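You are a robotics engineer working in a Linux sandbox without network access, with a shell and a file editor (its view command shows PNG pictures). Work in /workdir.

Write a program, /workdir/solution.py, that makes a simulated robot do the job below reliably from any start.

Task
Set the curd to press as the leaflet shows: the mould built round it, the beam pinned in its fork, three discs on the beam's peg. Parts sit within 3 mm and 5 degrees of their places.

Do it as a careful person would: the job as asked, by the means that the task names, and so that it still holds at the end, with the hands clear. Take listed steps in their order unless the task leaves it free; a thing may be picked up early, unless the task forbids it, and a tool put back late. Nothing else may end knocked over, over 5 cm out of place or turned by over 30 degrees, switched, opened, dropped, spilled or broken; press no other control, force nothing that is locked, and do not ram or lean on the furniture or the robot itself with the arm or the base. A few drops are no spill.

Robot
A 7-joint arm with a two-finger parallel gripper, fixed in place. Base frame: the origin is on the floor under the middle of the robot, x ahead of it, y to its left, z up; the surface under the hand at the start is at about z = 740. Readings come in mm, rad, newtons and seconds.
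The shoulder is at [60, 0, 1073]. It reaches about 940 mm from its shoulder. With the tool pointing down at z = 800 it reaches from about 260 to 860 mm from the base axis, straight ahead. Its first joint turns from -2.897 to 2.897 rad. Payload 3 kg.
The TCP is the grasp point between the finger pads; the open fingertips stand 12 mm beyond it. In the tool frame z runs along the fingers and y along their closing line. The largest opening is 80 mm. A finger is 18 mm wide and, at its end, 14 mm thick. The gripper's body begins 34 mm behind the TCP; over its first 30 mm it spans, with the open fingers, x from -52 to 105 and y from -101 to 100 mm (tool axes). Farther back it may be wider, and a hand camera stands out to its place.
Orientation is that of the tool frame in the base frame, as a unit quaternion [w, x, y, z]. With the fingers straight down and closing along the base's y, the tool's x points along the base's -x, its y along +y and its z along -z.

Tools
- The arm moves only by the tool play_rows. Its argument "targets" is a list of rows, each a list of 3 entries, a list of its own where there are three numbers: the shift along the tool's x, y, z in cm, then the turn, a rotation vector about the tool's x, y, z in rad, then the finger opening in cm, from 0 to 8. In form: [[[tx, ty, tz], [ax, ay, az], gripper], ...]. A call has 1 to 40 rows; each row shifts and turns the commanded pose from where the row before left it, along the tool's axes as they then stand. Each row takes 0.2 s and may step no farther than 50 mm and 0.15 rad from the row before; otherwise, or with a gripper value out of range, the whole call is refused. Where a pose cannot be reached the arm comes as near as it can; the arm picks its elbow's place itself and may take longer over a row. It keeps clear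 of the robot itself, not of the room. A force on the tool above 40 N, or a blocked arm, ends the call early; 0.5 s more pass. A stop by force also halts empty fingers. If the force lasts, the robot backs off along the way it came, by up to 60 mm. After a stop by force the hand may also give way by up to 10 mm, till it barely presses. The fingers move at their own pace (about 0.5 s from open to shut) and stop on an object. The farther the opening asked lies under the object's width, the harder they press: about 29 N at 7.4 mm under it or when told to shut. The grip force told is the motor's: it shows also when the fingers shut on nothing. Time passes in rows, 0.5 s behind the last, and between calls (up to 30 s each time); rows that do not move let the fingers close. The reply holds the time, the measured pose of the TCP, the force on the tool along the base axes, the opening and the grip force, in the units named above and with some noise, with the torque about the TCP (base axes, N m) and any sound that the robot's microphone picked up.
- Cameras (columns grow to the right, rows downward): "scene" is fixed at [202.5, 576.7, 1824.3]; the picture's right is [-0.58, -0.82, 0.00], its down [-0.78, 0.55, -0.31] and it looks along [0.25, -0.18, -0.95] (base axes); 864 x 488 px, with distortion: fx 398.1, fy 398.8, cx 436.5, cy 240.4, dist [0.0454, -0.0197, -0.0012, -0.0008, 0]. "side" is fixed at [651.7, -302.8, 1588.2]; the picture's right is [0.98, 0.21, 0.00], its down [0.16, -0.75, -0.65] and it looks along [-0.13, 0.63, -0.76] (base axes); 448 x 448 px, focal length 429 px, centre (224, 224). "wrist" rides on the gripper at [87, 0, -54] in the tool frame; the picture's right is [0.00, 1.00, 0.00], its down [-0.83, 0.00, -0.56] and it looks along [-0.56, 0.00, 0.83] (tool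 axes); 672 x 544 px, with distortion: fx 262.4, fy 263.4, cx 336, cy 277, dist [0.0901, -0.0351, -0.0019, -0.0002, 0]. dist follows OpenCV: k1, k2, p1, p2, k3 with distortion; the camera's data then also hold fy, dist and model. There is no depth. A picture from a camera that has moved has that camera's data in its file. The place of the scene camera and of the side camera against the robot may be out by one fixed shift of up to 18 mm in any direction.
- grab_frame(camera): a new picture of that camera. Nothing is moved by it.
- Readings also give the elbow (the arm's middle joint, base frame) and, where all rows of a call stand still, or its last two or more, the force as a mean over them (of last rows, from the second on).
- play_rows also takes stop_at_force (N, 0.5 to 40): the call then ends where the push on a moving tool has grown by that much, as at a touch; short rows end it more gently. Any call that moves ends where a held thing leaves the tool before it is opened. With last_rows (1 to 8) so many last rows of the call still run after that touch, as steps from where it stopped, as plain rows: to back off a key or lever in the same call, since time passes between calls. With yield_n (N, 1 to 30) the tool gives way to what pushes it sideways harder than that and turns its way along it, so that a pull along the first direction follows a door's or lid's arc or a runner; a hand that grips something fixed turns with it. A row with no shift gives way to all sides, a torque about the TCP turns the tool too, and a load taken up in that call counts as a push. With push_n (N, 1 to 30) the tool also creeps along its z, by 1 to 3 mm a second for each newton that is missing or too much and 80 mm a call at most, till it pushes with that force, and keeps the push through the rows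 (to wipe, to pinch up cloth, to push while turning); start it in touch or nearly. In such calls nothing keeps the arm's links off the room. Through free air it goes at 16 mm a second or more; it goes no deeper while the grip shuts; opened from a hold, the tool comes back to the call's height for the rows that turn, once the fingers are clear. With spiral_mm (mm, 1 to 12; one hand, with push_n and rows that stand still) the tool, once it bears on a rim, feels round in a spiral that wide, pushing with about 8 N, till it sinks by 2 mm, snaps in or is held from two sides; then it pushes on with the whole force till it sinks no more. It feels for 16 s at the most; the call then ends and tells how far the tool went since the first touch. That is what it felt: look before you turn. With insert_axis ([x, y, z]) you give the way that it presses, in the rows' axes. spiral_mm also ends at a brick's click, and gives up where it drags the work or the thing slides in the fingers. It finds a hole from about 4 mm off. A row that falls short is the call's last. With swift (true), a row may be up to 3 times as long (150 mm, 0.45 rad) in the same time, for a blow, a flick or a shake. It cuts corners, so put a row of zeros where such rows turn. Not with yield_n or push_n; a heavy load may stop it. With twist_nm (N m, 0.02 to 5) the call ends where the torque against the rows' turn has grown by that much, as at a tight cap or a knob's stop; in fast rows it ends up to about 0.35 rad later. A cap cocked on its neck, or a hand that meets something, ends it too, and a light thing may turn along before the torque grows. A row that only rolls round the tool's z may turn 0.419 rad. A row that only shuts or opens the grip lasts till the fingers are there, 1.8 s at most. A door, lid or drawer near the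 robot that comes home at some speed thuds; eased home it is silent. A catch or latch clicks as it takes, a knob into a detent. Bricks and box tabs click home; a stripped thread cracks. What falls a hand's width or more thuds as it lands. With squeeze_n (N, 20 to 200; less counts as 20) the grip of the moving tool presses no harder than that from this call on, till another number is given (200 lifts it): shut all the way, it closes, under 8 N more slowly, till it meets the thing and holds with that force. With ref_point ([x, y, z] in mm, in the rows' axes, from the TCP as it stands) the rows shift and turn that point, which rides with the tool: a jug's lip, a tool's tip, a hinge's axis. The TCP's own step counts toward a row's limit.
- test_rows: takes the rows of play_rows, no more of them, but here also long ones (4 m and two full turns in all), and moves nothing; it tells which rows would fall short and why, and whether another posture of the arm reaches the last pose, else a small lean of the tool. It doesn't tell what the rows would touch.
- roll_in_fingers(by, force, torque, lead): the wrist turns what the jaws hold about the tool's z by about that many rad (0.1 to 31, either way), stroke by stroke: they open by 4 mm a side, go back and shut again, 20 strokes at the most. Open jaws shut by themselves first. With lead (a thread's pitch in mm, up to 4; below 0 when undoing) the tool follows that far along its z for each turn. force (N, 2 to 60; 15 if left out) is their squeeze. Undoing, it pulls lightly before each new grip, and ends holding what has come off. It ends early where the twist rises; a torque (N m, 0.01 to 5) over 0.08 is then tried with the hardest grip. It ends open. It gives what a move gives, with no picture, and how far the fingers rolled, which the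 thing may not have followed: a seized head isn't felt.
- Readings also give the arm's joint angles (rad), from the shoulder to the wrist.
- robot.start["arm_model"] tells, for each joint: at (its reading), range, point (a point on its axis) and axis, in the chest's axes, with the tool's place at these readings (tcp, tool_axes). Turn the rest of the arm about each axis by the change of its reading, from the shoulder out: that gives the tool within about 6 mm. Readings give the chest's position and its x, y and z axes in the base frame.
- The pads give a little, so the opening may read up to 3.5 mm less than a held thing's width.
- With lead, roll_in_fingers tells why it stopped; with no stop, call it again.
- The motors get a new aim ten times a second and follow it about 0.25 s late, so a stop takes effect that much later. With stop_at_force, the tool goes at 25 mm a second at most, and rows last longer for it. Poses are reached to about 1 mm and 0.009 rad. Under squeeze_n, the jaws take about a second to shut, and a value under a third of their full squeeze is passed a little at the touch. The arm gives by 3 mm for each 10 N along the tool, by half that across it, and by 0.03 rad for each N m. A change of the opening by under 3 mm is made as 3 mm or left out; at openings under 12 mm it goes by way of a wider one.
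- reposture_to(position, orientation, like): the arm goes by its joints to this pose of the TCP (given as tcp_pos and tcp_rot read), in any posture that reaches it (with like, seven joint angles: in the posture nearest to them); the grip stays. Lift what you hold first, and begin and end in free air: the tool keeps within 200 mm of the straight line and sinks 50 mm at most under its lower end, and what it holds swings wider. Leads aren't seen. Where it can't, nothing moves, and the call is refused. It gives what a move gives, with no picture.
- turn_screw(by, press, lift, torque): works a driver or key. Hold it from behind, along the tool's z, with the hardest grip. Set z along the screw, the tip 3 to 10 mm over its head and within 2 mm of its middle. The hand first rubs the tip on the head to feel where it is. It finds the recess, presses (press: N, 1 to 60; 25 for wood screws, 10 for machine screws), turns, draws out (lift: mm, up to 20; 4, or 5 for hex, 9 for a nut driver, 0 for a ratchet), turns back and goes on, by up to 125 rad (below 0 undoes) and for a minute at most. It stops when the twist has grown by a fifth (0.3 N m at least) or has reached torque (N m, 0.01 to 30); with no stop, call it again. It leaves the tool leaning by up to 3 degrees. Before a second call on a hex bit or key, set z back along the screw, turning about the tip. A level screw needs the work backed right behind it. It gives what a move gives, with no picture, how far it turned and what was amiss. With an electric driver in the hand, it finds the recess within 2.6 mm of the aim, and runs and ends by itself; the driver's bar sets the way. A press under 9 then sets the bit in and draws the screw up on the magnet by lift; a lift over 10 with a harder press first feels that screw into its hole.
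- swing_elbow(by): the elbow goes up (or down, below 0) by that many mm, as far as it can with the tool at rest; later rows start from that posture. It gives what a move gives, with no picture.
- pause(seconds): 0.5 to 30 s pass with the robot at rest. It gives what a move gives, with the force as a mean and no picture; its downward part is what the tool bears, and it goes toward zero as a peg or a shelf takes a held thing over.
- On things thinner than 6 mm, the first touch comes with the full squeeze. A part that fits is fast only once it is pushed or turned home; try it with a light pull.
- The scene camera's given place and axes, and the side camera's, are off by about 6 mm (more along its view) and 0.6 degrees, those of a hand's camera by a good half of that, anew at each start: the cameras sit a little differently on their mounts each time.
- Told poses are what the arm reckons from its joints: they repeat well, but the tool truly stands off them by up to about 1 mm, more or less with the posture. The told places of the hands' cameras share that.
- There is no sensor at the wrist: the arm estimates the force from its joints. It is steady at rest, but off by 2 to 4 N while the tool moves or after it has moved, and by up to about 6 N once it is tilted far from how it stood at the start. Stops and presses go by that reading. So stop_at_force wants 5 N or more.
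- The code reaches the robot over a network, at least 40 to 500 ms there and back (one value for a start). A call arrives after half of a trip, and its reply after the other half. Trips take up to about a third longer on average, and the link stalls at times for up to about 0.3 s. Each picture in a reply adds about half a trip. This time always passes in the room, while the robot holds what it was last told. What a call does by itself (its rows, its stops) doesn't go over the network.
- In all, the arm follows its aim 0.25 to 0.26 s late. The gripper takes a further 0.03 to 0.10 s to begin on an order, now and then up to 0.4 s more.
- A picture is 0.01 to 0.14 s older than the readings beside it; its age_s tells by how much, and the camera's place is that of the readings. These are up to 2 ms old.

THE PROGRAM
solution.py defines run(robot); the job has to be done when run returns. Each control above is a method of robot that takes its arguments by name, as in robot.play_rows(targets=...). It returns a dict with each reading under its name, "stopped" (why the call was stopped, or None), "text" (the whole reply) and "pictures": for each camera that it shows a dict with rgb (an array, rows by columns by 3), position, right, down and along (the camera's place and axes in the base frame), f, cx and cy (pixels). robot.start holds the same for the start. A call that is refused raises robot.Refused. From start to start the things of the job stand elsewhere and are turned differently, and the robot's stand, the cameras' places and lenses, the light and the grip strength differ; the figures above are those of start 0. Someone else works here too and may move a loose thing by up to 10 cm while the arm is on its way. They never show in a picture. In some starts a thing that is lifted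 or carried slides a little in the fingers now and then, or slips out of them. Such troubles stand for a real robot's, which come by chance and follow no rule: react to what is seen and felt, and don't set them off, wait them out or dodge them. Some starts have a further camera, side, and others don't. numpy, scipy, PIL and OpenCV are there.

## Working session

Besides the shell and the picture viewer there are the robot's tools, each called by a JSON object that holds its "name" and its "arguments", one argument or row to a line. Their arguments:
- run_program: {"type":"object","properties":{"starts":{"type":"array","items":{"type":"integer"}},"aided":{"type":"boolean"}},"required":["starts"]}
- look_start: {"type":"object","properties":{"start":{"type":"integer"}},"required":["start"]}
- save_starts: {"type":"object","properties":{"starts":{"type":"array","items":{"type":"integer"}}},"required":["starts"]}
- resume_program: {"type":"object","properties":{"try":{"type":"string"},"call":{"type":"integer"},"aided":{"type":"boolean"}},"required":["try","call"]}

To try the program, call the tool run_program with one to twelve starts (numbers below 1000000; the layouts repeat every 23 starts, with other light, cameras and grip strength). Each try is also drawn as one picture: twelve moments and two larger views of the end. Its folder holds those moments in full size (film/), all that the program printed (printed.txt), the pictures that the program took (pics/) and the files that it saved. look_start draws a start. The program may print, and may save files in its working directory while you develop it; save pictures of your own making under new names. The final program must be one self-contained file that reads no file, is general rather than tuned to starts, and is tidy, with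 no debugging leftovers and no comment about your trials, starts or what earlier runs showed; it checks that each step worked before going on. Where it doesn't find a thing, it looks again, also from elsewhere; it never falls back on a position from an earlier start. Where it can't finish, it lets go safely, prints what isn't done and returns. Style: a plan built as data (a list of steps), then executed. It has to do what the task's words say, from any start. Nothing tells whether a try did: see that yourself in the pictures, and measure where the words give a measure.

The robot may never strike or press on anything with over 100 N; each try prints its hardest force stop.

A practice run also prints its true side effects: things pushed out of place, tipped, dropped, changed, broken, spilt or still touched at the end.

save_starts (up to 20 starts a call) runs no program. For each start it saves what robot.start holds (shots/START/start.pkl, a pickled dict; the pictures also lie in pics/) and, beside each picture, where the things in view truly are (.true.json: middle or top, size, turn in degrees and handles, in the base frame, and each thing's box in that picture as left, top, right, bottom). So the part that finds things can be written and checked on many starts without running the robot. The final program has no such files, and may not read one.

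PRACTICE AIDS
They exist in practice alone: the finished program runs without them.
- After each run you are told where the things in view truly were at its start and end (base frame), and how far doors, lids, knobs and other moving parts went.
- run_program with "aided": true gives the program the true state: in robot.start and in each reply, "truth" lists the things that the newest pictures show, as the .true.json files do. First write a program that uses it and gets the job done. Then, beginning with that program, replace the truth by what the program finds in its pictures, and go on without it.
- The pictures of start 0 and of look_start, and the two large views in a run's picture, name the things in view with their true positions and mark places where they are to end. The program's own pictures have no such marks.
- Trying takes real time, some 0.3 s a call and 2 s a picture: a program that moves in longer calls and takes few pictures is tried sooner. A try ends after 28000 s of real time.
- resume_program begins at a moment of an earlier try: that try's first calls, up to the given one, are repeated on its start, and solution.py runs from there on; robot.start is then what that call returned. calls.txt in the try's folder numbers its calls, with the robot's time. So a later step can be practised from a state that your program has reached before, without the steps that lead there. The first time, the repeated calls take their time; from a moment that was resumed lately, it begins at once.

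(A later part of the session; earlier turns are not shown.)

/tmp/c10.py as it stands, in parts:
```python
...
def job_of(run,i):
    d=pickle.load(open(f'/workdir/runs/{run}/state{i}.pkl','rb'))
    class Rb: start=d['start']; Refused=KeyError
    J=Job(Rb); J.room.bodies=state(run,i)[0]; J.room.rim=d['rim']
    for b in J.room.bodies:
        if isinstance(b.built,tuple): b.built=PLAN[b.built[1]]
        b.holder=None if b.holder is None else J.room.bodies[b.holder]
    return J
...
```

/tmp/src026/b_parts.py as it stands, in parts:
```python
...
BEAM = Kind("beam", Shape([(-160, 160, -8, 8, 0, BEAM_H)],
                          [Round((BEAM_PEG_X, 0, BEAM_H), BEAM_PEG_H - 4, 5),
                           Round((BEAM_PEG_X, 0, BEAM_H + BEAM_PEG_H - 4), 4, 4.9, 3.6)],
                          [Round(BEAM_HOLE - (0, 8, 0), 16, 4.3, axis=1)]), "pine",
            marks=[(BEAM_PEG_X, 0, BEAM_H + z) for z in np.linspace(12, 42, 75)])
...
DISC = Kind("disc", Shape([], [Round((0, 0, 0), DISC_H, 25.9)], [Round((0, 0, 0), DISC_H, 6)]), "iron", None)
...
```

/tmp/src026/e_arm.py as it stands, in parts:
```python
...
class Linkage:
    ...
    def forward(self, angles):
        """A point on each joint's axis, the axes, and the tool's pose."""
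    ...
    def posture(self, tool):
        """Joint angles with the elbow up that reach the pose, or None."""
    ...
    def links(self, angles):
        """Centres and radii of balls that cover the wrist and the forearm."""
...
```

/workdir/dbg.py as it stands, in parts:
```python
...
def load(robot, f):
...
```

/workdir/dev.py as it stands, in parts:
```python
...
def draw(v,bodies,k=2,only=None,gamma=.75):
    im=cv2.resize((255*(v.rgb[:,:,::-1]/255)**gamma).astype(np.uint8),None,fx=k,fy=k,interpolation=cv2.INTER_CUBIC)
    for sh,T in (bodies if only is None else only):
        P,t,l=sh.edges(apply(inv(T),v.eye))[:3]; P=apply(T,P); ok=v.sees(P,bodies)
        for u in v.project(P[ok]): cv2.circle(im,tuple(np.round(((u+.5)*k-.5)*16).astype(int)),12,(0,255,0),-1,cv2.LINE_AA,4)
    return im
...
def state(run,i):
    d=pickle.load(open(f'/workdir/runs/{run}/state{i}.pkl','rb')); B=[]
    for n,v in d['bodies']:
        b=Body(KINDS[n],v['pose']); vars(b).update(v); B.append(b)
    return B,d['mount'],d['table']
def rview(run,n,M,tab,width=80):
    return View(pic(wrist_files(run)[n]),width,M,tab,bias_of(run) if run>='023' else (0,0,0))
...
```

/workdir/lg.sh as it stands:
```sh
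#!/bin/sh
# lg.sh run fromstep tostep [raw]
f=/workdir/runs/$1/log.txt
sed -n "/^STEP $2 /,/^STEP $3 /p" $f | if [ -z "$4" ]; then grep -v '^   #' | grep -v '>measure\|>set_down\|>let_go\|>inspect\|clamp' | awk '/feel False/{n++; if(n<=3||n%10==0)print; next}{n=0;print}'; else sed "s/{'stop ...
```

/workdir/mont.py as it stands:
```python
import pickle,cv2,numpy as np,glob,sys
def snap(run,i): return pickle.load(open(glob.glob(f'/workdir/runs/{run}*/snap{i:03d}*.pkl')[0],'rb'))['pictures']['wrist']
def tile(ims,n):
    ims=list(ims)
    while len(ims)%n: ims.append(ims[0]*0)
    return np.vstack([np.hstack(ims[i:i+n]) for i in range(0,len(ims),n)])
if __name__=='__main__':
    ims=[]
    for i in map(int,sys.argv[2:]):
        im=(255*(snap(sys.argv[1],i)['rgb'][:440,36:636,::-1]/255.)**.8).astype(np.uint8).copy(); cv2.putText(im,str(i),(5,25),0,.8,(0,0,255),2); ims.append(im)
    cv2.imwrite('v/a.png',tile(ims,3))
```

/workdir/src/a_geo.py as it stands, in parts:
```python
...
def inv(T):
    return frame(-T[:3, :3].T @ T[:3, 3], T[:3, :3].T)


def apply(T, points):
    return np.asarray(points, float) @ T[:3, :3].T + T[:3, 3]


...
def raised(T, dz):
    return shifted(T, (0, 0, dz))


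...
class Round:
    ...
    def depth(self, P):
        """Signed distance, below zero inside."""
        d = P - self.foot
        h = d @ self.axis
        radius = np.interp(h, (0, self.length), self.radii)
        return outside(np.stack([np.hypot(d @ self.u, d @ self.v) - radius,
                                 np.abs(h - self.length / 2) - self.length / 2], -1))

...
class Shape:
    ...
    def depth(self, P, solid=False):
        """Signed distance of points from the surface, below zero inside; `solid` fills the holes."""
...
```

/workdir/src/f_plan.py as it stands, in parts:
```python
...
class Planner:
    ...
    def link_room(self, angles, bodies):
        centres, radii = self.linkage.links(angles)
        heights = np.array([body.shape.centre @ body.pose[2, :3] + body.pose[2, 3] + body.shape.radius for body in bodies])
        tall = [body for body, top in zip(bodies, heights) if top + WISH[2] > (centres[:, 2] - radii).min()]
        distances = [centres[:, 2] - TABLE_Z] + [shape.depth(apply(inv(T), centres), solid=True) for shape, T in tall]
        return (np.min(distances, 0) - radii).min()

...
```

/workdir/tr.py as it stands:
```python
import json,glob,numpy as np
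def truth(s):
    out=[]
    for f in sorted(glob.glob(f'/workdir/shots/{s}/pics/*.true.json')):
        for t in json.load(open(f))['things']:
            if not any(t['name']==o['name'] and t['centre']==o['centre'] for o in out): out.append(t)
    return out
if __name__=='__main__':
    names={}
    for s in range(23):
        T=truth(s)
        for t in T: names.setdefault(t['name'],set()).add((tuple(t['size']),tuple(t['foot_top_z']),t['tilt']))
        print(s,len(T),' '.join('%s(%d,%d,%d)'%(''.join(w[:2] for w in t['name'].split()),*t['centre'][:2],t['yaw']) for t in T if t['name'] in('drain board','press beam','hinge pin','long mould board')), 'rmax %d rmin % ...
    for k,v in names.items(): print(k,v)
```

```bash
cd /workdir; sed -n '/^SURVEY/,/^STEP 0/p' runs/027_start72/log.txt | grep -v '^   #' | cut -c1-170 | grep -v ">detour\|>measure\|>fallen\|>in_the\|check_hand"; grep "TRUTH iron" runs/027_start72/log.txt | head -20; W=150 ./lg.sh 027_start72 13 14 | grep -v ">fallen\|>detour\|>slide\|<measure\|check_hand" | sed -n 28,90p
```

```text
SURVEY ['press', 'leafl', 'beam', 'drain', 'board', 'short', 'short', 'long ', 'long ', 'pin r', 'hinge', 'press', 'curd', 'beake', 'disc', 'disc', 'disc', 'press'] lost 
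 <in_the_way [('curd', inf), ('disc', inf)]
 <detour curd cost 0.9 grip [ 0.  0. 41.] lean 0 open 60.0 [598.9 -331.4 740.0 yaw -30.0 tilt 0.0]
 >take curd 
 <measure [658.3 175.1 740.0 yaw 98.2 tilt 0.0] ev 0.94
 <measure [658.2 175.1 740.0 yaw 98.3 tilt 0.0] ev 0.88
 >set_down   
  feel False part [506.8 68.7 1.1 yaw 60.4 tilt 0.2]
  feel False part [506.9 69.0 1.3 yaw 59.9 tilt 0.1]
 >let_go
 <detour disc cost 1.1 grip [ 0.  0. 14.] lean 0 open 63.0 [418.9 -346.4 740.0 yaw -45.0 tilt 0.0]
 >take disc 
    TRUTH curd bundle [599.0, -331.0, 762.0] -30.0 0
 <measure [507.3 -0.7 739.8 yaw 45.0 tilt 0.0] ev 0.88
 <measure [507.1 -0.8 739.9 yaw 45.1 tilt 0.0] ev 0.80
 >set_down   
    TRUTH iron disc [506.0, -1.0, 841.0] -33.0 0
 TROUBLE it slipped out of the fingers
 >recover
 >find disc  
    TRUTH iron disc [510.0, -41.0, 746.0] -40.0 0
 <fallen 0.96 [510.3 -41.1 739.9 yaw 20.9 tilt 0.6]
 <find True [510.3 -41.1 739.9 yaw 20.9 tilt 0.6]
 <in_the_way []
STEP 0 beaker into its recess after call 82
    TRUTH iron disc [506.0, -1.0, 841.0] -33.0 0
    TRUTH iron disc [510.0, -41.0, 746.0] -40.0 0
    TRUTH iron disc [478.0, -253.0, 841.0] -53.0 0
    TRUTH iron disc [529.0, 50.0, 1015.0] 6.0 1
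    TRUTH iron disc [529.0, 50.0, 995.0] 6.0 1
    TRUTH iron disc [531.0, 49.0, 939.0] 6.0 1
    TRUTH iron disc [535.0, 50.0, 939.0] 7.0 1
    TRUTH iron disc [376.0, -20.0, 841.0] 55.0 0
    TRUTH iron disc [532.0, 50.0, 951.0] 70.0 1
    TRUTH iron disc [533.0, 49.0, 939.0] 7.0 1
    TRUTH iron disc [540.0, 50.0, 951.0] 71.0 1
    TRUTH iron disc [541.0, 50.0, 939.0] 8.0 1
    TRUTH iron disc [509.0, -42.0, 871.0] -40.0 1
    TRUTH iron disc [532.0, 49.0, 1015.0] 94.0 2
    TRUTH iron disc [532.0, 49.0, 995.0] 94.0 2
    TRUTH iron disc [536.0, 49.0, 1010.0] 95.0 1
    TRUTH iron disc [533.0, 49.0, 1011.0] 94.0 3
    TRUTH iron disc [536.0, 47.0, 1010.0] 99.0 1
    TRUTH iron disc [536.0, 48.0, 1030.0] 99.0 1
    TRUTH iron disc [585.0, -121.0, 841.0] 84.0 1
 <slide False
 TROUBLE there is no way to grip the disc
 >recover
 >find disc  
 <fallen 0.95 [510.0 -41.3 740.0 yaw 0.0 tilt 0.0]
 <find True [510.0 -41.3 740.0 yaw 0.0 tilt 0.0]
 direct cost 0.6 grip [ 0.    0.   16.15] lean -16 open 63.0
 >take disc 
 TROUBLE the arm stopped on its way (stopped in row 5: the arm was blocked (forearm on something outside); the commanded pose is now the measured one)
 >recover
 >find disc  
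    TRUTH short mould board [532.0, 126.0, 837.0] 0.0 2
    TRUTH long mould board [564.0, 176.0, 839.0] 90.0 1
    TRUTH long mould board [500.0, 176.0, 840.0] 90.0 2
    TRUTH pressing board [534.0, 177.0, 868.0] 90.0 0
    TRUTH press beam [535.0, 190.0, 947.0] -88.0 1
    TRUTH iron disc [540.0, 50.0, 951.0] 71.0 1
    TRUTH iron disc [541.0, 50.0, 939.0] 8.0 1
 <fallen 0.94 [509.9 -41.3 740.3 yaw 44.0 tilt 1.7]
 <find True [509.9 -41.3 740.3 yaw 44.0 tilt 1.7]
 direct cost 1.0 grip [ 0.    0.   17.28] lean 33 open 63.0
 >take disc 
    TRUTH iron disc [509.0, -42.0, 871.0] -40.0 1
    TRUTH iron disc [532.0, 49.0, 1015.0] 94.0 2
    TRUTH iron disc [532.0, 49.0, 995.0] 94.0 2
  feel False part [125.1 1.8 239.2 yaw 90.1 tilt 0.3]
  feel False part [125.1 1.7 239.2 yaw 90.1 tilt 0.3]
  feel False part [125.8 0.3 239.4 yaw 90.1 tilt 0.3]
  feel False part [127.0 1.7 239.1 yaw 90.1 tilt 0.3]
  feel False part [124.2 -1.5 239.2 yaw 90.3 tilt 0.3]
    TRUTH iron disc [536.0, 49.0, 1010.0] 95.0 1
    TRUTH iron disc [533.0, 49.0, 1011.0] 94.0 3
  feel False part [125.5 1.1 239.0 yaw 90.1 tilt 0.3]
  feel False part [125.2 1.7 238.9 yaw 90.1 tilt 0.3]
  feel False part [125.0 0.3 239.0 yaw 90.7 tilt 0.6]
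  feel False part [126.9 1.7 238.7 yaw 90.3 tilt 0.3]
  feel False part [123.9 -1.6 238.7 yaw 90.8 tilt 0.5]
    TRUTH pressing peg [533.0, 178.0, 891.0] -63.0 0
  feel False part [125.3 1.7 239.6 yaw 90.3 tilt 0.2]
  feel False part [125.3 1.4 239.3 yaw 90.2 tilt 0.3]
  feel False part [125.3 -0.2 239.3 yaw 90.3 tilt 0.2]
  feel False part [127.0 1.5 239.1 yaw 90.3 tilt 0.2]
  feel False part [124.1 -1.5 239.1 yaw 90.2 tilt 0.2]
    TRUTH short mould board [531.0, 226.0, 836.0] 0.0 1
    TRUTH iron disc [536.0, 47.0, 1010.0] 99.0 1
 TROUBLE the disc does not go in
 >recover
 >put_down
    TRUTH iron disc [536.0, 48.0, 1030.0] 99.0 1
    TRUTH iron disc [585.0, -121.0, 841.0] 84.0 1
    TRUTH iron disc [584.0, -121.0, 762.0] 83.0 1
  feel False part [297.4 53.9 1.2 yaw 75.1 tilt 0.2]
  feel False part [297.5 54.0 1.1 yaw 74.9 tilt 0.4]
 direct cost 0.2 grip [ 0.    0.   16.15] lean 16 open 63.0
 >take disc 
    TRUTH iron disc [584.0, -122.0, 746.0] 83.0 0
  feel False part [125.6 2.2 239.4 yaw 90.4 tilt 0.1]
  feel False part [125.8 1.8 239.4 yaw 90.0 tilt 0.1]
  feel False part [125.7 -0.1 239.6 yaw 89.9 tilt 0.5]
  feel False part [126.6 1.4 239.4 yaw 90.3 tilt 0.3]
  feel False part [123.7 -1.2 239.4 yaw 90.2 tilt 0.6]
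  feel False part [125.6 1.8 239.6 yaw 90.3 tilt 0.2]
  feel False part [125.6 1.6 239.4 yaw 90.3 tilt 0.3]
```

```bash
cd /workdir; rm -f v/a.png; cat > /tmp/p.py <<'E'
from dev import *
run='027_start72'; B,M,tab=state(run,12)
ims=[]
for n,w in ((126,63),(127,80),(129,80)):
    v=rview(run,n,M,tab,w); ims.append(draw(v,B,1,only=[b for b in B if b.kind is DISC]))
cv2.imwrite('v/a.png',np.hstack(ims))
E
./py /tmp/p.py
```

```text
(no output)
```

View /workdir/v/a.png

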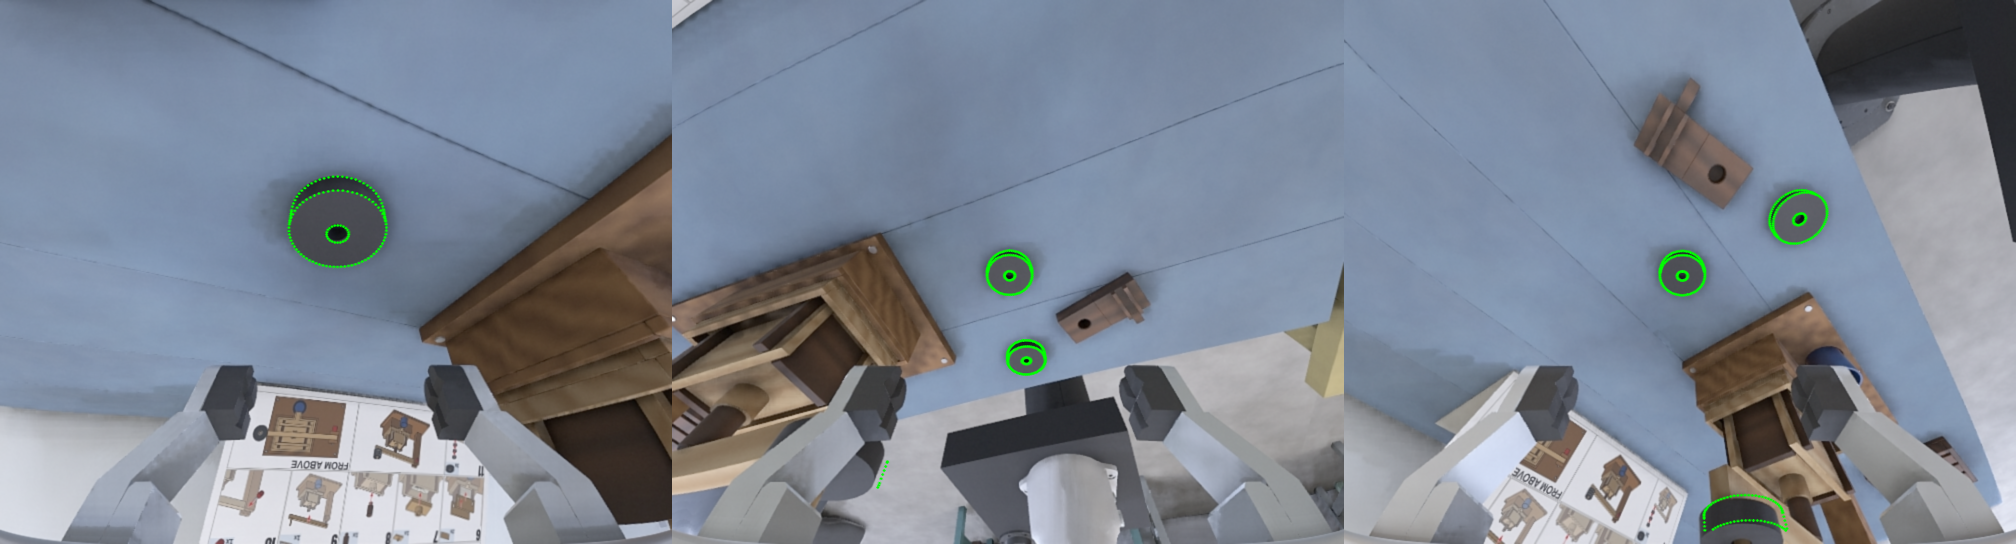

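```bash
cd /workdir; f=$(ls runs/027_start72/pics/*wrist.json | sed -n 50p); python3 -c "
import json;d=json.load(open('$f'));print({k:str(v)[:60] for k,v in d.items()})"; ls runs/027_start72/pics | sed -n 1,6p; cat runs/027_start72/printed.txt | head -5; cat > /tmp/c17.py <<'E'
import sys; sys.path.insert(0,'/tmp')
from c10 import *
J=job_of('027_start72',12); R=J.room; P=J.planner; L=P.linkage
v=rview('027_start72',126,R.mount,None,63)
t=v.tool; print(t.round(2)); 
for dz in (0,-26,-60,-80):
    T=raised(t,dz); a=L.posture(T); c,r=L.links(a)
    print(dz,a.round(2),'link',P.link_room(a,R.bodies).round(),[ (b.kind.name,(b.shape.depth(apply(inv(b.pose),c),solid=True)-r).round()) for b in R.bodies if b.built and b.kind in (BEAM,DISC)])
print(L.forward(a)[0].round()); print(L.range)
E
./py /tmp/c17.py; grep -n "swin" runs/027_start72/log.txt | cut -c1-60 | head -30
```

```text
{'position': '[353.8, 151.8, 856.2]', 'right': '[-0.2581, 0.9661, 0.0014]', 'down': '[0.7992, 0.2127, 0.5621]', 'along': '[0.5428, 0.1461, -0.8271]', 'f': '262.4', 'cx': '336.0', 'cy': '277.0', 'fy': '263.4', 'dist': '[0.0901, -0.0351, -0.0019, -0.0002, 0]', 'model': 'radial', 'age_s': '0.029'}
000_scene.json
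000_scene.png
000_side.json
000_side.png
000_wrist.json
000_wrist.png
FAILED step 13 ['-1:it slipped out of the fingers', '12:the arm stopped on its way (stopped in r', '13:there is no way to grip the disc', '13:there is no way to grip the disc', '13:there is no way to grip the disc', '13:there is no way to grip the disc'] ne 2151, in call
    if s.n > CFG['max']: raise KeyError('too many calls')
                         ^^^^^^^^^^^^^^^^^^^^^^^^^^^^^^^^
KeyError: 'too many calls'

[[ -0.9   -0.36   0.26 510.57]
 [ -0.34   0.93   0.11 -40.53]
 [ -0.28   0.    -0.96 836.97]
 [  0.     0.     0.     1.  ]]
0 [ 0.03  0.2   0.    2.61  1.02  0.12 -1.34] link 40.0 [('beam', array([ 57.,  77.,  96., 120.,  81.,  83.,  52.,  40.,  99., 148., 198., 254., 311., 365.])), ('disc', array([ 49.,  70.,  96., 125.,  82.,  82.,  62.,  62., 122., 170., 219., 272., 328., 384.]))]
-26 [ 0.05  0.29  0.    2.54  1.26  0.1  -1.56] link 9.0 [('beam', array([ 49.,  66.,  86., 106.,  64.,  58.,  22.,   9.,  69., 119., 169., 224., 281., 336.])), ('disc', array([ 44.,  58.,  80., 106.,  60.,  54.,  34.,  37.,  96., 144., 191., 244., 300., 355.]))]
11:   #11 t21 swin 0 {'by': 200} -> [ 494.  -397.5 1063.7] F
22:   #22 t41 swin 0 {'by': 200} -> [ 348.5  550.2 1046. ] F
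57:   #45 t128 swin 0 {'by': 200} -> [ 598.6 -331.1  875.6] 
124:   #84 t231 swin 0 {'by': 200} -> [740.6  53.4 867.7] F[
140:   #95 t246 swin 0 {'by': 200} -> [740.1  54.3 873.8] F[
172:   #112 t285 swin 0 {'by': 200} -> [571.6 547.4 848.5] F
188:   #123 t301 swin 0 {'by': 200} -> [571.5 546.9 862.3] F
227:   #144 t344 swin 0 {'by': 200} -> [460.5 488.4 896.5] F
243:   #155 t359 swin 0 {'by': 200} -> [459.1 487.9 882.1] F
283:   #177 t405 swin 0 {'by': 200} -> [442.3 524.  896.1] F
340:   #209 t463 swin 0 {'by': 200} -> [ 599.5 -331.9  867.5
356:   #220 t479 swin 0 {'by': 200} -> [ 599.5 -331.5  863.2
391:   #240 t526 swin 0 {'by': 200} -> [421.4 560.9 889. ] F
847:   #502 t1109 swin 0 {'by': 200} -> [439.5  30.8 944.9] 
876:   #519 t1175 swin 0 {'by': 200} -> [439.   30.4 944.7] 
970:   #572 t1359 swin 0 {'by': 200} -> [438.7  30.6 944.9] Traceback (most recent call last):
  File "/tmp/c17.py", line 7, in <module>
    T=raised(t,dz); a=L.posture(T); c,r=L.links(a)
                                        ~~~~~~~^^^
  File "/workdir/src/e_arm.py", line 84, in links
    points, axes, tool = self.forward(angles)
                         ~~~~~~~~~~~~^^^^^^^^
  File "/workdir/src/e_arm.py", line 48, in forward
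    for point, axis, turn in zip(self.points, self.axes, angles - self.rest):
                                                         ~~~~~~~^~~~~~~~~~~
TypeError: unsupported operand type(s) for -: 'NoneType' and 'float'
```

```bash
cd /workdir; ls; wc -l src/*.py
```

```text
base.py
build.sh
cam.py
collect.py
cstat.py
dbg.py
dev.py
ed.py
hset.py
leaf.py
lg.sh
log.txt
meas.pkl
meas.py
meas2.pkl
meas2.py
mk.sh
mont.py
pics
py
runs
shots
solution.py
src
start0
t_find.py
t_map.py
t_plan.py
t_seq.py
t_state.py
t_stops.py
tr.py
traces.py
v
   237 src/a_geo.py
   125 src/b_parts.py
   273 src/c_view.py
   283 src/d_find.py
   185 src/e_arm.py
   273 src/f_plan.py
   219 src/g_room.py
   528 src/h_job.py
  2123 total
```

```bash
cd /workdir; cat src/a_geo.py src/b_parts.py
```

```text
from contextlib import suppress
from itertools import islice, product

import cv2
import numpy as np
from scipy.spatial import cKDTree
from scipy.spatial.transform import Rotation

# ---------------------------------------------------------------- poses (4 x 4 matrices, mm and rad)

X, Y, UP = np.eye(3)


def unit(v):
    v = np.asarray(v, float)
    return v / np.maximum(np.linalg.norm(v, axis=-1, keepdims=True), 1e-12)


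def wrap(angle, period=2 * np.pi):
    return (angle + period / 2) % period - period / 2


def frame(pos=(0, 0, 0), rot=(0, 0, 0)):
    """Pose from a position and a rotation vector or matrix."""
    T = np.eye(4)
    rot = np.asarray(rot, float)
    T[:3, :3] = rot if rot.ndim == 2 else cv2.Rodrigues(rot)[0]
    T[:3, 3] = pos
    return T


def flat(x, y, z, yaw=0.0):
    return frame((x, y, z), (0, 0, yaw))


def inv(T):
    return frame(-T[:3, :3].T @ T[:3, 3], T[:3, :3].T)


def apply(T, points):
    return np.asarray(points, float) @ T[:3, :3].T + T[:3, 3]


def rotvec(R):
    return Rotation.from_matrix(R[:3, :3]).as_rotvec()


def yaw_of(T):
    return np.arctan2(T[1, 0] - T[0, 1], T[0, 0] + T[1, 1])


def shifted(T, by):
    return frame(T[:3, 3] + by, T[:3, :3])


def raised(T, dz):
    return shifted(T, (0, 0, dz))


def nudged(T, step):
    """T moved by step[:3] and turned about its own origin by step[3:], both in the outer axes."""
    return frame(T[:3, 3] + step[:3], frame(rot=step[3:])[:3, :3] @ T[:3, :3])


def offset(T, ref):
    """The step by which ref has to be nudged to become T."""
    return np.r_[T[:3, 3] - ref[:3, 3], rotvec(T[:3, :3] @ ref[:3, :3].T)]


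# ---------------------------------------------------------------- shapes


class Round:
    """A cylinder or cone from `foot` along a coordinate axis."""

    def __init__(self, foot, length, radius, top_radius=None, axis=2):
        self.foot, self.length = np.array(foot, float), length
        self.radii = (radius, radius if top_radius is None else top_radius)
        self.axis, self.u, self.v = np.roll(np.eye(3), -axis, 0)

    def depth(self, P):
        """Signed distance, below zero inside."""
        d = P - self.foot
        h = d @ self.axis
        radius = np.interp(h, (0, self.length), self.radii)
        return outside(np.stack([np.hypot(d @ self.u, d @ self.v) - radius,
                                 np.abs(h - self.length / 2) - self.length / 2], -1))

    def rims(self):
        """Points, tangents and two cross directions of both end circles."""
        for h, radius in zip((0, self.length), self.radii):
            a = np.linspace(0, 2 * np.pi, int(np.clip(round(radius / 2) * 6, 24, 72)), endpoint=False)
            out = np.outer(np.cos(a), self.u) + np.outer(np.sin(a), self.v)
            yield self.foot + h * self.axis + radius * out, np.cross(self.axis, out), out, self.axis + 0 * out

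    def outline(self, eye):
        """Points and tangents of the two side lines seen from `eye`."""
        d = eye - self.foot
        radius, slope = self.radii[0], (self.radii[1] - self.radii[0]) / self.length
        ratio = (radius + slope * (d @ self.axis)) / max(np.hypot(d @ self.u, d @ self.v), 1e-6)
        h = np.linspace(0.1, 0.9, int(self.length / 2.5) + 2) * self.length
        for side in (-1, 1) if abs(ratio) < 1 else ():
            a = np.arctan2(d @ self.v, d @ self.u) + side * np.arccos(ratio)
            out = np.cos(a) * self.u + np.sin(a) * self.v
            line = self.axis + slope * out
            yield self.foot + radius * out + np.outer(h, line), unit(line) + 0 * h[:, None]

    def entry(self, eye, rays, shrink):
        """Where each ray enters and leaves, in ray lengths."""
        e = eye - self.foot
        eu, ev, eh = e @ self.u, e @ self.v, e @ self.axis
        du, dv, dh = rays @ self.u, rays @ self.v, rays @ self.axis + 1e-9
        a, b = du * du + dv * dv + 1e-9, eu * du + ev * dv
        disc = b * b - a * (eu * eu + ev * ev - (min(self.radii) - shrink) ** 2)
        root = np.sqrt(np.maximum(disc, 0))
        h0, h1 = (shrink - eh) / dh, (self.length - shrink - eh) / dh
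        return (np.maximum((-b - root) / a, np.minimum(h0, h1)),
                np.where(disc > 0, np.minimum((root - b) / a, np.maximum(h0, h1)), -np.inf))


def outside(q):
    return np.linalg.norm(np.maximum(q, 0), axis=-1) + np.minimum(q.max(-1), 0)


class Shape:
    """Boxes (x0, x1, y0, y1, z0, z1) and rounds, less round holes."""

    def __init__(self, boxes=(), rounds=(), holes=(), spacing=3.0):
        spans = np.sort(np.array(boxes, float).reshape(-1, 3, 2), 2)
        self.lo, self.hi = spans[:, :, 0], spans[:, :, 1]
        self.rounds, self.holes, self.spacing = list(rounds), list(holes), spacing
        lines = list(self.lines())
        P, tangent, u, v = (np.vstack(part) for part in zip(*lines))
        line = np.concatenate([np.full(len(found[0]), i) for i, found in enumerate(lines)])
        filled = sum(self.depth(P + 0.2 * (a * u + b * v)) < 0 for a in (-1, 1) for b in (-1, 1))
        sharp = filled % 2 == 1
        self.points, self.tangents, self.line = P[sharp], tangent[sharp], line[sharp]
        self.convex = filled[sharp] == 1
        self.bounds = np.array([P.min(0), P.max(0)])
        self.centre = self.bounds.mean(0)
        self.radius = np.linalg.norm(P - self.centre, axis=1).max()

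    def lines(self):
        for lo, hi in zip(self.lo, self.hi):
            for k in range(3):
                along, u, v = np.roll(np.eye(3), -k, 0)
                n = max(2, int(round((hi[k] - lo[k]) / self.spacing)))
                steps = (np.arange(n)[:, None] + 0.5) / n * along
                for corner in (0 * u, u, v, u + v):
                    yield lo + (steps + corner) * (hi - lo), along + 0 * steps, u + 0 * steps, v + 0 * steps
        for piece in self.rounds + self.holes:
            yield from piece.rims()

    def depth(self, P, solid=False):
        """Signed distance of points from the surface, below zero inside; `solid` fills the holes."""
        d = np.full(len(P), np.inf)
        if len(self.lo):
            d = outside(np.abs(P[:, None] - (self.lo + self.hi) / 2) - (self.hi - self.lo) / 2).min(1)
        for piece in self.rounds:
            d = np.minimum(d, piece.depth(P))
        for hole in () if solid else self.holes:
            d = np.maximum(d, -hole.depth(P))
        return d

    def edges(self, eye):
        """Points, tangents, line numbers and convexity of all creases and of the outlines seen from `eye`."""
        parts = [(self.points, self.tangents, self.line, self.convex)]
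        for piece in self.rounds:
            for P, tangent in piece.outline(eye):
                parts.append((P, tangent, np.full(len(P), 1000 + len(parts)), np.ones(len(P), bool)))
        return [np.concatenate(part) for part in zip(*parts)]

    def hit(self, eye, rays, shrink=0.0):
        """How many ray lengths from `eye` each ray meets the shape; inf where it misses."""
        first = np.full(len(rays), np.inf)
        aim = self.centre - eye
        near = np.flatnonzero((unit(rays) @ aim) ** 2 > aim @ aim - self.radius ** 2)
        rays, spans = rays[near], []
        for lo, hi in zip(self.lo + shrink, self.hi - shrink):
            a, b = (lo - eye)[:, None] / (rays.T + 1e-9), (hi - eye)[:, None] / (rays.T + 1e-9)
            spans.append((np.minimum(a, b).max(0), np.maximum(a, b).min(0)))
        spans += [piece.entry(eye, rays, shrink) for piece in self.rounds]
        for enter, leave in spans:
            first[near] = np.minimum(first[near], np.where((enter < leave) & (enter > 0), enter, np.inf))
        return first


class Cushion(Shape):
    """A box with rounded edges, which shows nothing but its outline."""

    def __init__(self, box, rounding):
        super().__init__([box])
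        inward = np.tile((rounding, -rounding), 3)
        self.rounding, self.core, self.body = rounding, Shape([box + inward]), Shape([box + 0.3 * inward])

    def edges(self, eye):
        core = self.core
        out = unit(np.cross(core.tangents, core.points - eye))
        P = core.points + self.rounding * out * np.sign((out * (core.points - core.centre)).sum(1))[:, None]
        on_outline = core.depth(P) > 0.999 * self.rounding
        return P[on_outline], core.tangents[on_outline], core.line[on_outline], core.convex[on_outline]

    def hit(self, eye, rays, shrink=0.0):
        return self.body.hit(eye, rays, shrink)


class Group:
    """Several shapes that keep their places to each other, in the frame `pose`."""

    def __init__(self, bodies, pose):
        self.parts = [(shape, inv(pose) @ T) for shape, T in bodies]

    def edges(self, eye):
        found = []
        for i, (shape, T) in enumerate(self.parts):
            P, tangents, line, convex = shape.edges(apply(inv(T), eye))
            found.append((apply(T, P), tangents @ T[:3, :3].T, line + 2000 * i, convex))
        return [np.concatenate(part) for part in zip(*found)]

    def hit(self, eye, rays, shrink=0.0):
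        return np.min([shape.hit(apply(inv(T), eye), rays @ T[:3, :3], shrink) for shape, T in self.parts], 0)


def gap(shape, pose, other, other_pose, far):
    """The least distance between two shapes, below zero if they overlap; at most `far`."""
    apart = pose[:3, :3] @ shape.centre + pose[:3, 3] - other_pose[:3, :3] @ other.centre - other_pose[:3, 3]
    if apart @ apart > (shape.radius + other.radius + far) ** 2:
        return far
    T = inv(other_pose) @ pose
    for a, b, into in ((shape, other, T), (other, shape, inv(T))):
        P = apply(into, a.points)
        P = P[((P > b.bounds[0] - far) & (P < b.bounds[1] + far)).all(1)]
        if len(P):
            far = min(far, b.depth(P, solid=True).min())
    return far


# ---------------------------------------------------------------- the kit
# The press's frame has its origin on the table under the middle of the plinth, x from the post toward
# the discs and y away from the beaker. A part's frame is turned as the part lies in the finished press.


def both(box, axis):
    """A box and its mirror image."""
    mirror = list(box)
    mirror[2 * axis], mirror[2 * axis + 1] = -box[2 * axis + 1], -box[2 * axis]
    return [box, tuple(mirror)]


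class Kind:
    """A sort of thing. It looks the same after 1 / `symmetry` of a turn (None: any). The `patch` has its colour,
    and so have the `marks`: points in a small piece that tells one end from the other."""

    def __init__(self, name, shape, colour, symmetry=1, patch=None, marks=()):
        self.name, self.shape, self.colour, self.patch = name, shape, colour, patch or shape
        self.round, self.symmetry = symmetry is None, symmetry or 1
        low, high = self.patch.bounds
        P = np.random.default_rng(0).uniform(low, high, (4000, 3))
        self.core = np.vstack([P[self.patch.depth(P, solid=True) < -1][:150], *marks])


TABLE_Z = 740.0
PLINTH_Z, RECESS_Y, RECESS_Z = 56.0, -93.6, 6.0
HINGE = np.array([-160.2, 0, 184.3])
FORK_HALF, FORK_TOP = 20.3, 203.0
GROOVE_X, GROOVE_Z, FLOOR_Z, SLOT_Y = 49.0, 5.5, 12.4, 32.0
CURD_H, LID_H, SPIGOT_H, PEG_H, DISC_H = 44.0, 30.0, 12.5, 42.3, 12.0
BEAM_H, BEAM_HOLE, BEAM_PEG_X, BEAM_PEG_H = 21.8, np.array([-145.0, 0, 11.5]), 140.0, 45.5
PIN_SHANK = 45.0
RACK_SLOTS, RACK_FLOOR = (-57, -19, 19, 57), 6.0
CRADLE, REST_HOLE = flat(30, -23.3, 22), np.array([-25.0, 0, 18.0])

PRESS = Kind("press", Shape(
    [(-189.8, 100, -125, 70, 0, 13.8), (-81.8, 81.8, -61.8, 61.8, 13.8, PLINTH_Z),
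     *both((76, 81.8, -61.8, 61.8, PLINTH_Z, 62.4), 0), (-76, 76, 56, 61.8, PLINTH_Z, 62.4),
     *both((20.5, 76, -61.8, -56, PLINTH_Z, 62.4), 0), (-178, -142.3, -FORK_HALF, FORK_HALF, 13.8, 172.5),
     *both((-178, -142.3, 8.7, FORK_HALF, 172.5, FORK_TOP), 1)],
    [Round((x, y, 13.8), 0.6, 3.8) for x in (-178, 90) for y in (-113, 58)],
    [Round((0, RECESS_Y, RECESS_Z), 13.8 - RECESS_Z, 23.7),
     Round(HINGE - (0, FORK_HALF, 0), 2 * FORK_HALF, 4.2, axis=1)], spacing=4.0), "wood")
BEAKER = Kind("beaker", Shape([], [Round((0, 0, 0), 44, 21.8, 26)], [Round((0, 0, 3), 41, 19.8, 23.5)]), "blue", None)
DRAIN = Kind("drain board", Shape(
    [(-75, 75, -55, 55, 0, GROOVE_Z), (-44.6, 44.6, -45.4, 45.4, GROOVE_Z, FLOOR_Z),
     *both((53.4, 69, -45.4, 45.4, GROOVE_Z, FLOOR_Z), 0), *both((-69, 69, 45.4, 49, GROOVE_Z, FLOOR_Z), 1),
     *both((69, 75, -55, 55, GROOVE_Z, 24.2), 0),
     (-69, 69, 49, 55, GROOVE_Z, 24.2), *both((9, 69, -55, -49, GROOVE_Z, 24.2), 0),
     (-9, 9, -55, -49, GROOVE_Z, FLOOR_Z), (-9, 9, -77.8, -55, 4, 10.4),
     *both((9, 13, -77.8, -55, 4, 18.3), 0)]), "pine")
SHORT = Kind("short board", Shape(
    [(-45, 45, -4, 4, 0, 35.8), (-27.45, 27.45, -4, 4, 35.8, 66.2), *both((36.55, 45, -4, 4, 35.8, 66.2), 0)],
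    spacing=2.0), "brown", 2)
LONG = Kind("long board", Shape(
    [(-63, 63, -4, 4, 30, 59.3), (-44.5, 44.5, -4, 4, 0, 30), *both((53.5, 63, -4, 4, 0, 30), 0)],
    spacing=2.0), "pine", 2)
CURD = Kind("curd", Cushion((-41.9, 41.9, -25, 25, 0.2, 43.3), 5.6), "cloth", 2)
LID = Kind("pressing board", Shape([(-44, 44, -27, 27, 0, 12)], [Round((0, 0, 12), LID_H - 12, 14)],
                                   [Round((0, 0, 16), LID_H - 16, 7.2)]), "pine", 2)
PEG = Kind("pressing peg", Shape([], [Round((0, 0, 0), SPIGOT_H, 5.8),
                                      Round((0, 0, SPIGOT_H), PEG_H - SPIGOT_H, 10.8)]), "brown", None)
BEAM = Kind("beam", Shape([(-160, 160, -8, 8, 0, BEAM_H)],
                          [Round((BEAM_PEG_X, 0, BEAM_H), BEAM_PEG_H - 4, 5),
                           Round((BEAM_PEG_X, 0, BEAM_H + BEAM_PEG_H - 4), 4, 4.9, 3.6)],
                          [Round(BEAM_HOLE - (0, 8, 0), 16, 4.3, axis=1)]), "pine",
            marks=[(BEAM_PEG_X, 0, BEAM_H + z) for z in np.linspace(12, 42, 75)])
KNOB = [Round((0, -19.2, 0), 2.2, 7.8, 9.5, axis=1), Round((0, -17, 0), 15.9, 9.5, axis=1)]
PIN = Kind("hinge pin", Shape([], [*KNOB, Round((0, -1.1, 0), PIN_SHANK - 1.9, 3.7, axis=1),
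                                   Round((0, PIN_SHANK - 3, 0), 3, 3.6, 2.0, axis=1)]), "red", patch=Shape([], KNOB))
DISC = Kind("disc", Shape([], [Round((0, 0, 0), DISC_H, 25.9)], [Round((0, 0, 0), DISC_H, 6)]), "iron", None)
RACK = Kind("board rack", Shape(
    [(-72, 72, -71.4, 71.4, 0, RACK_FLOOR), *both((64.3, 72, -71.4, 71.4, RACK_FLOOR, 19.3), 0),
     (-64.3, 64.3, -14.1, 14.1, RACK_FLOOR, 19.3), *both((-64.3, 64.3, 23.9, 52.1, RACK_FLOOR, 19.3), 1),
     *both((-64.3, 64.3, 61.9, 71.4, RACK_FLOOR, 19.3), 1)], spacing=4.0), "wood", 2)
REST = Kind("pin rest", Shape(
    [(-50, 50, -22, 22, 0, 17.8), (21.2, 25.1, -22, 22, 17.8, 23.7), (34.9, 38.8, -22, 22, 17.8, 23.7),
     (25.3, 34.7, -43.7, -22, 0, 12.7)], [], [Round(REST_HOLE - (0, 0, 13), 12.8, 8)]), "brown")
LEAFLET = Kind("leaflet", Shape([(-211, 211, 0, 3, 0, 300)], spacing=10.0), "paper")
LEAFLET_LEAN = frame((0, 0, 3), (-0.52, 0, 0))
CONTENTS = {RACK: [(kind, flat(0, y, RACK_FLOOR)) for kind, y in zip((SHORT, SHORT, LONG, LONG), RACK_SLOTS)],
            REST: [(PIN, CRADLE)]}


def lowest(shape, pose):
    return (shape.points @ pose[2, :3]).min() + pose[2, 3]


def lying(kind, *turns):
    """The kind's poses on a level surface at height 0 when it is turned by each of the rotation vectors (degrees)."""
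    return [raised(T, -lowest(kind.shape, T)) for T in (frame(rot=np.radians(turn)) for turn in turns)]


# How each part can come to rest. From each of these ways, one turn in the hand leads to the one before it.
UPRIGHT = np.eye(4)
LIES = {
    BEAKER: [UPRIGHT, *lying(BEAKER, (0, 84.5, 0), (0, 180, 0))],
    DRAIN: [UPRIGHT],
    SHORT: [UPRIGHT, *lying(SHORT, (0, 90, 0), (90, 0, 0))],
    LONG: [UPRIGHT, *lying(LONG, (0, 90, 0), (90, 0, 0))],
    CURD: [UPRIGHT, *lying(CURD, (0, 90, 0), (90, 0, 0))],
    LID: [UPRIGHT, *lying(LID, (0, 90, 0), (0, 180, 0))],
    PEG: [UPRIGHT, *lying(PEG, (0, 90, 0), (0, 180, 0))],
    BEAM: [UPRIGHT],
    PIN: lying(PIN, (-7.6, 0, 0), (90, 0, 0)),
    DISC: [UPRIGHT, *lying(DISC, (0, 90, 0))],
}


class Body:
    """A thing in the room with its believed pose. `built` is the step that has brought it to its `goal`,
    `holder` the thing that it stands in, and `parked` tells that it has been put aside."""

    def __init__(self, kind, pose, built=None, holder=None):
        self.kind, self.shape, self.pose, self.goal = kind, kind.shape, pose, pose
        self.built, self.holder, self.parked = built, holder, False

    def __iter__(self):
        return iter((self.shape, self.pose))

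    @property
    def middle(self):
        return apply(self.pose, self.shape.centre)
```

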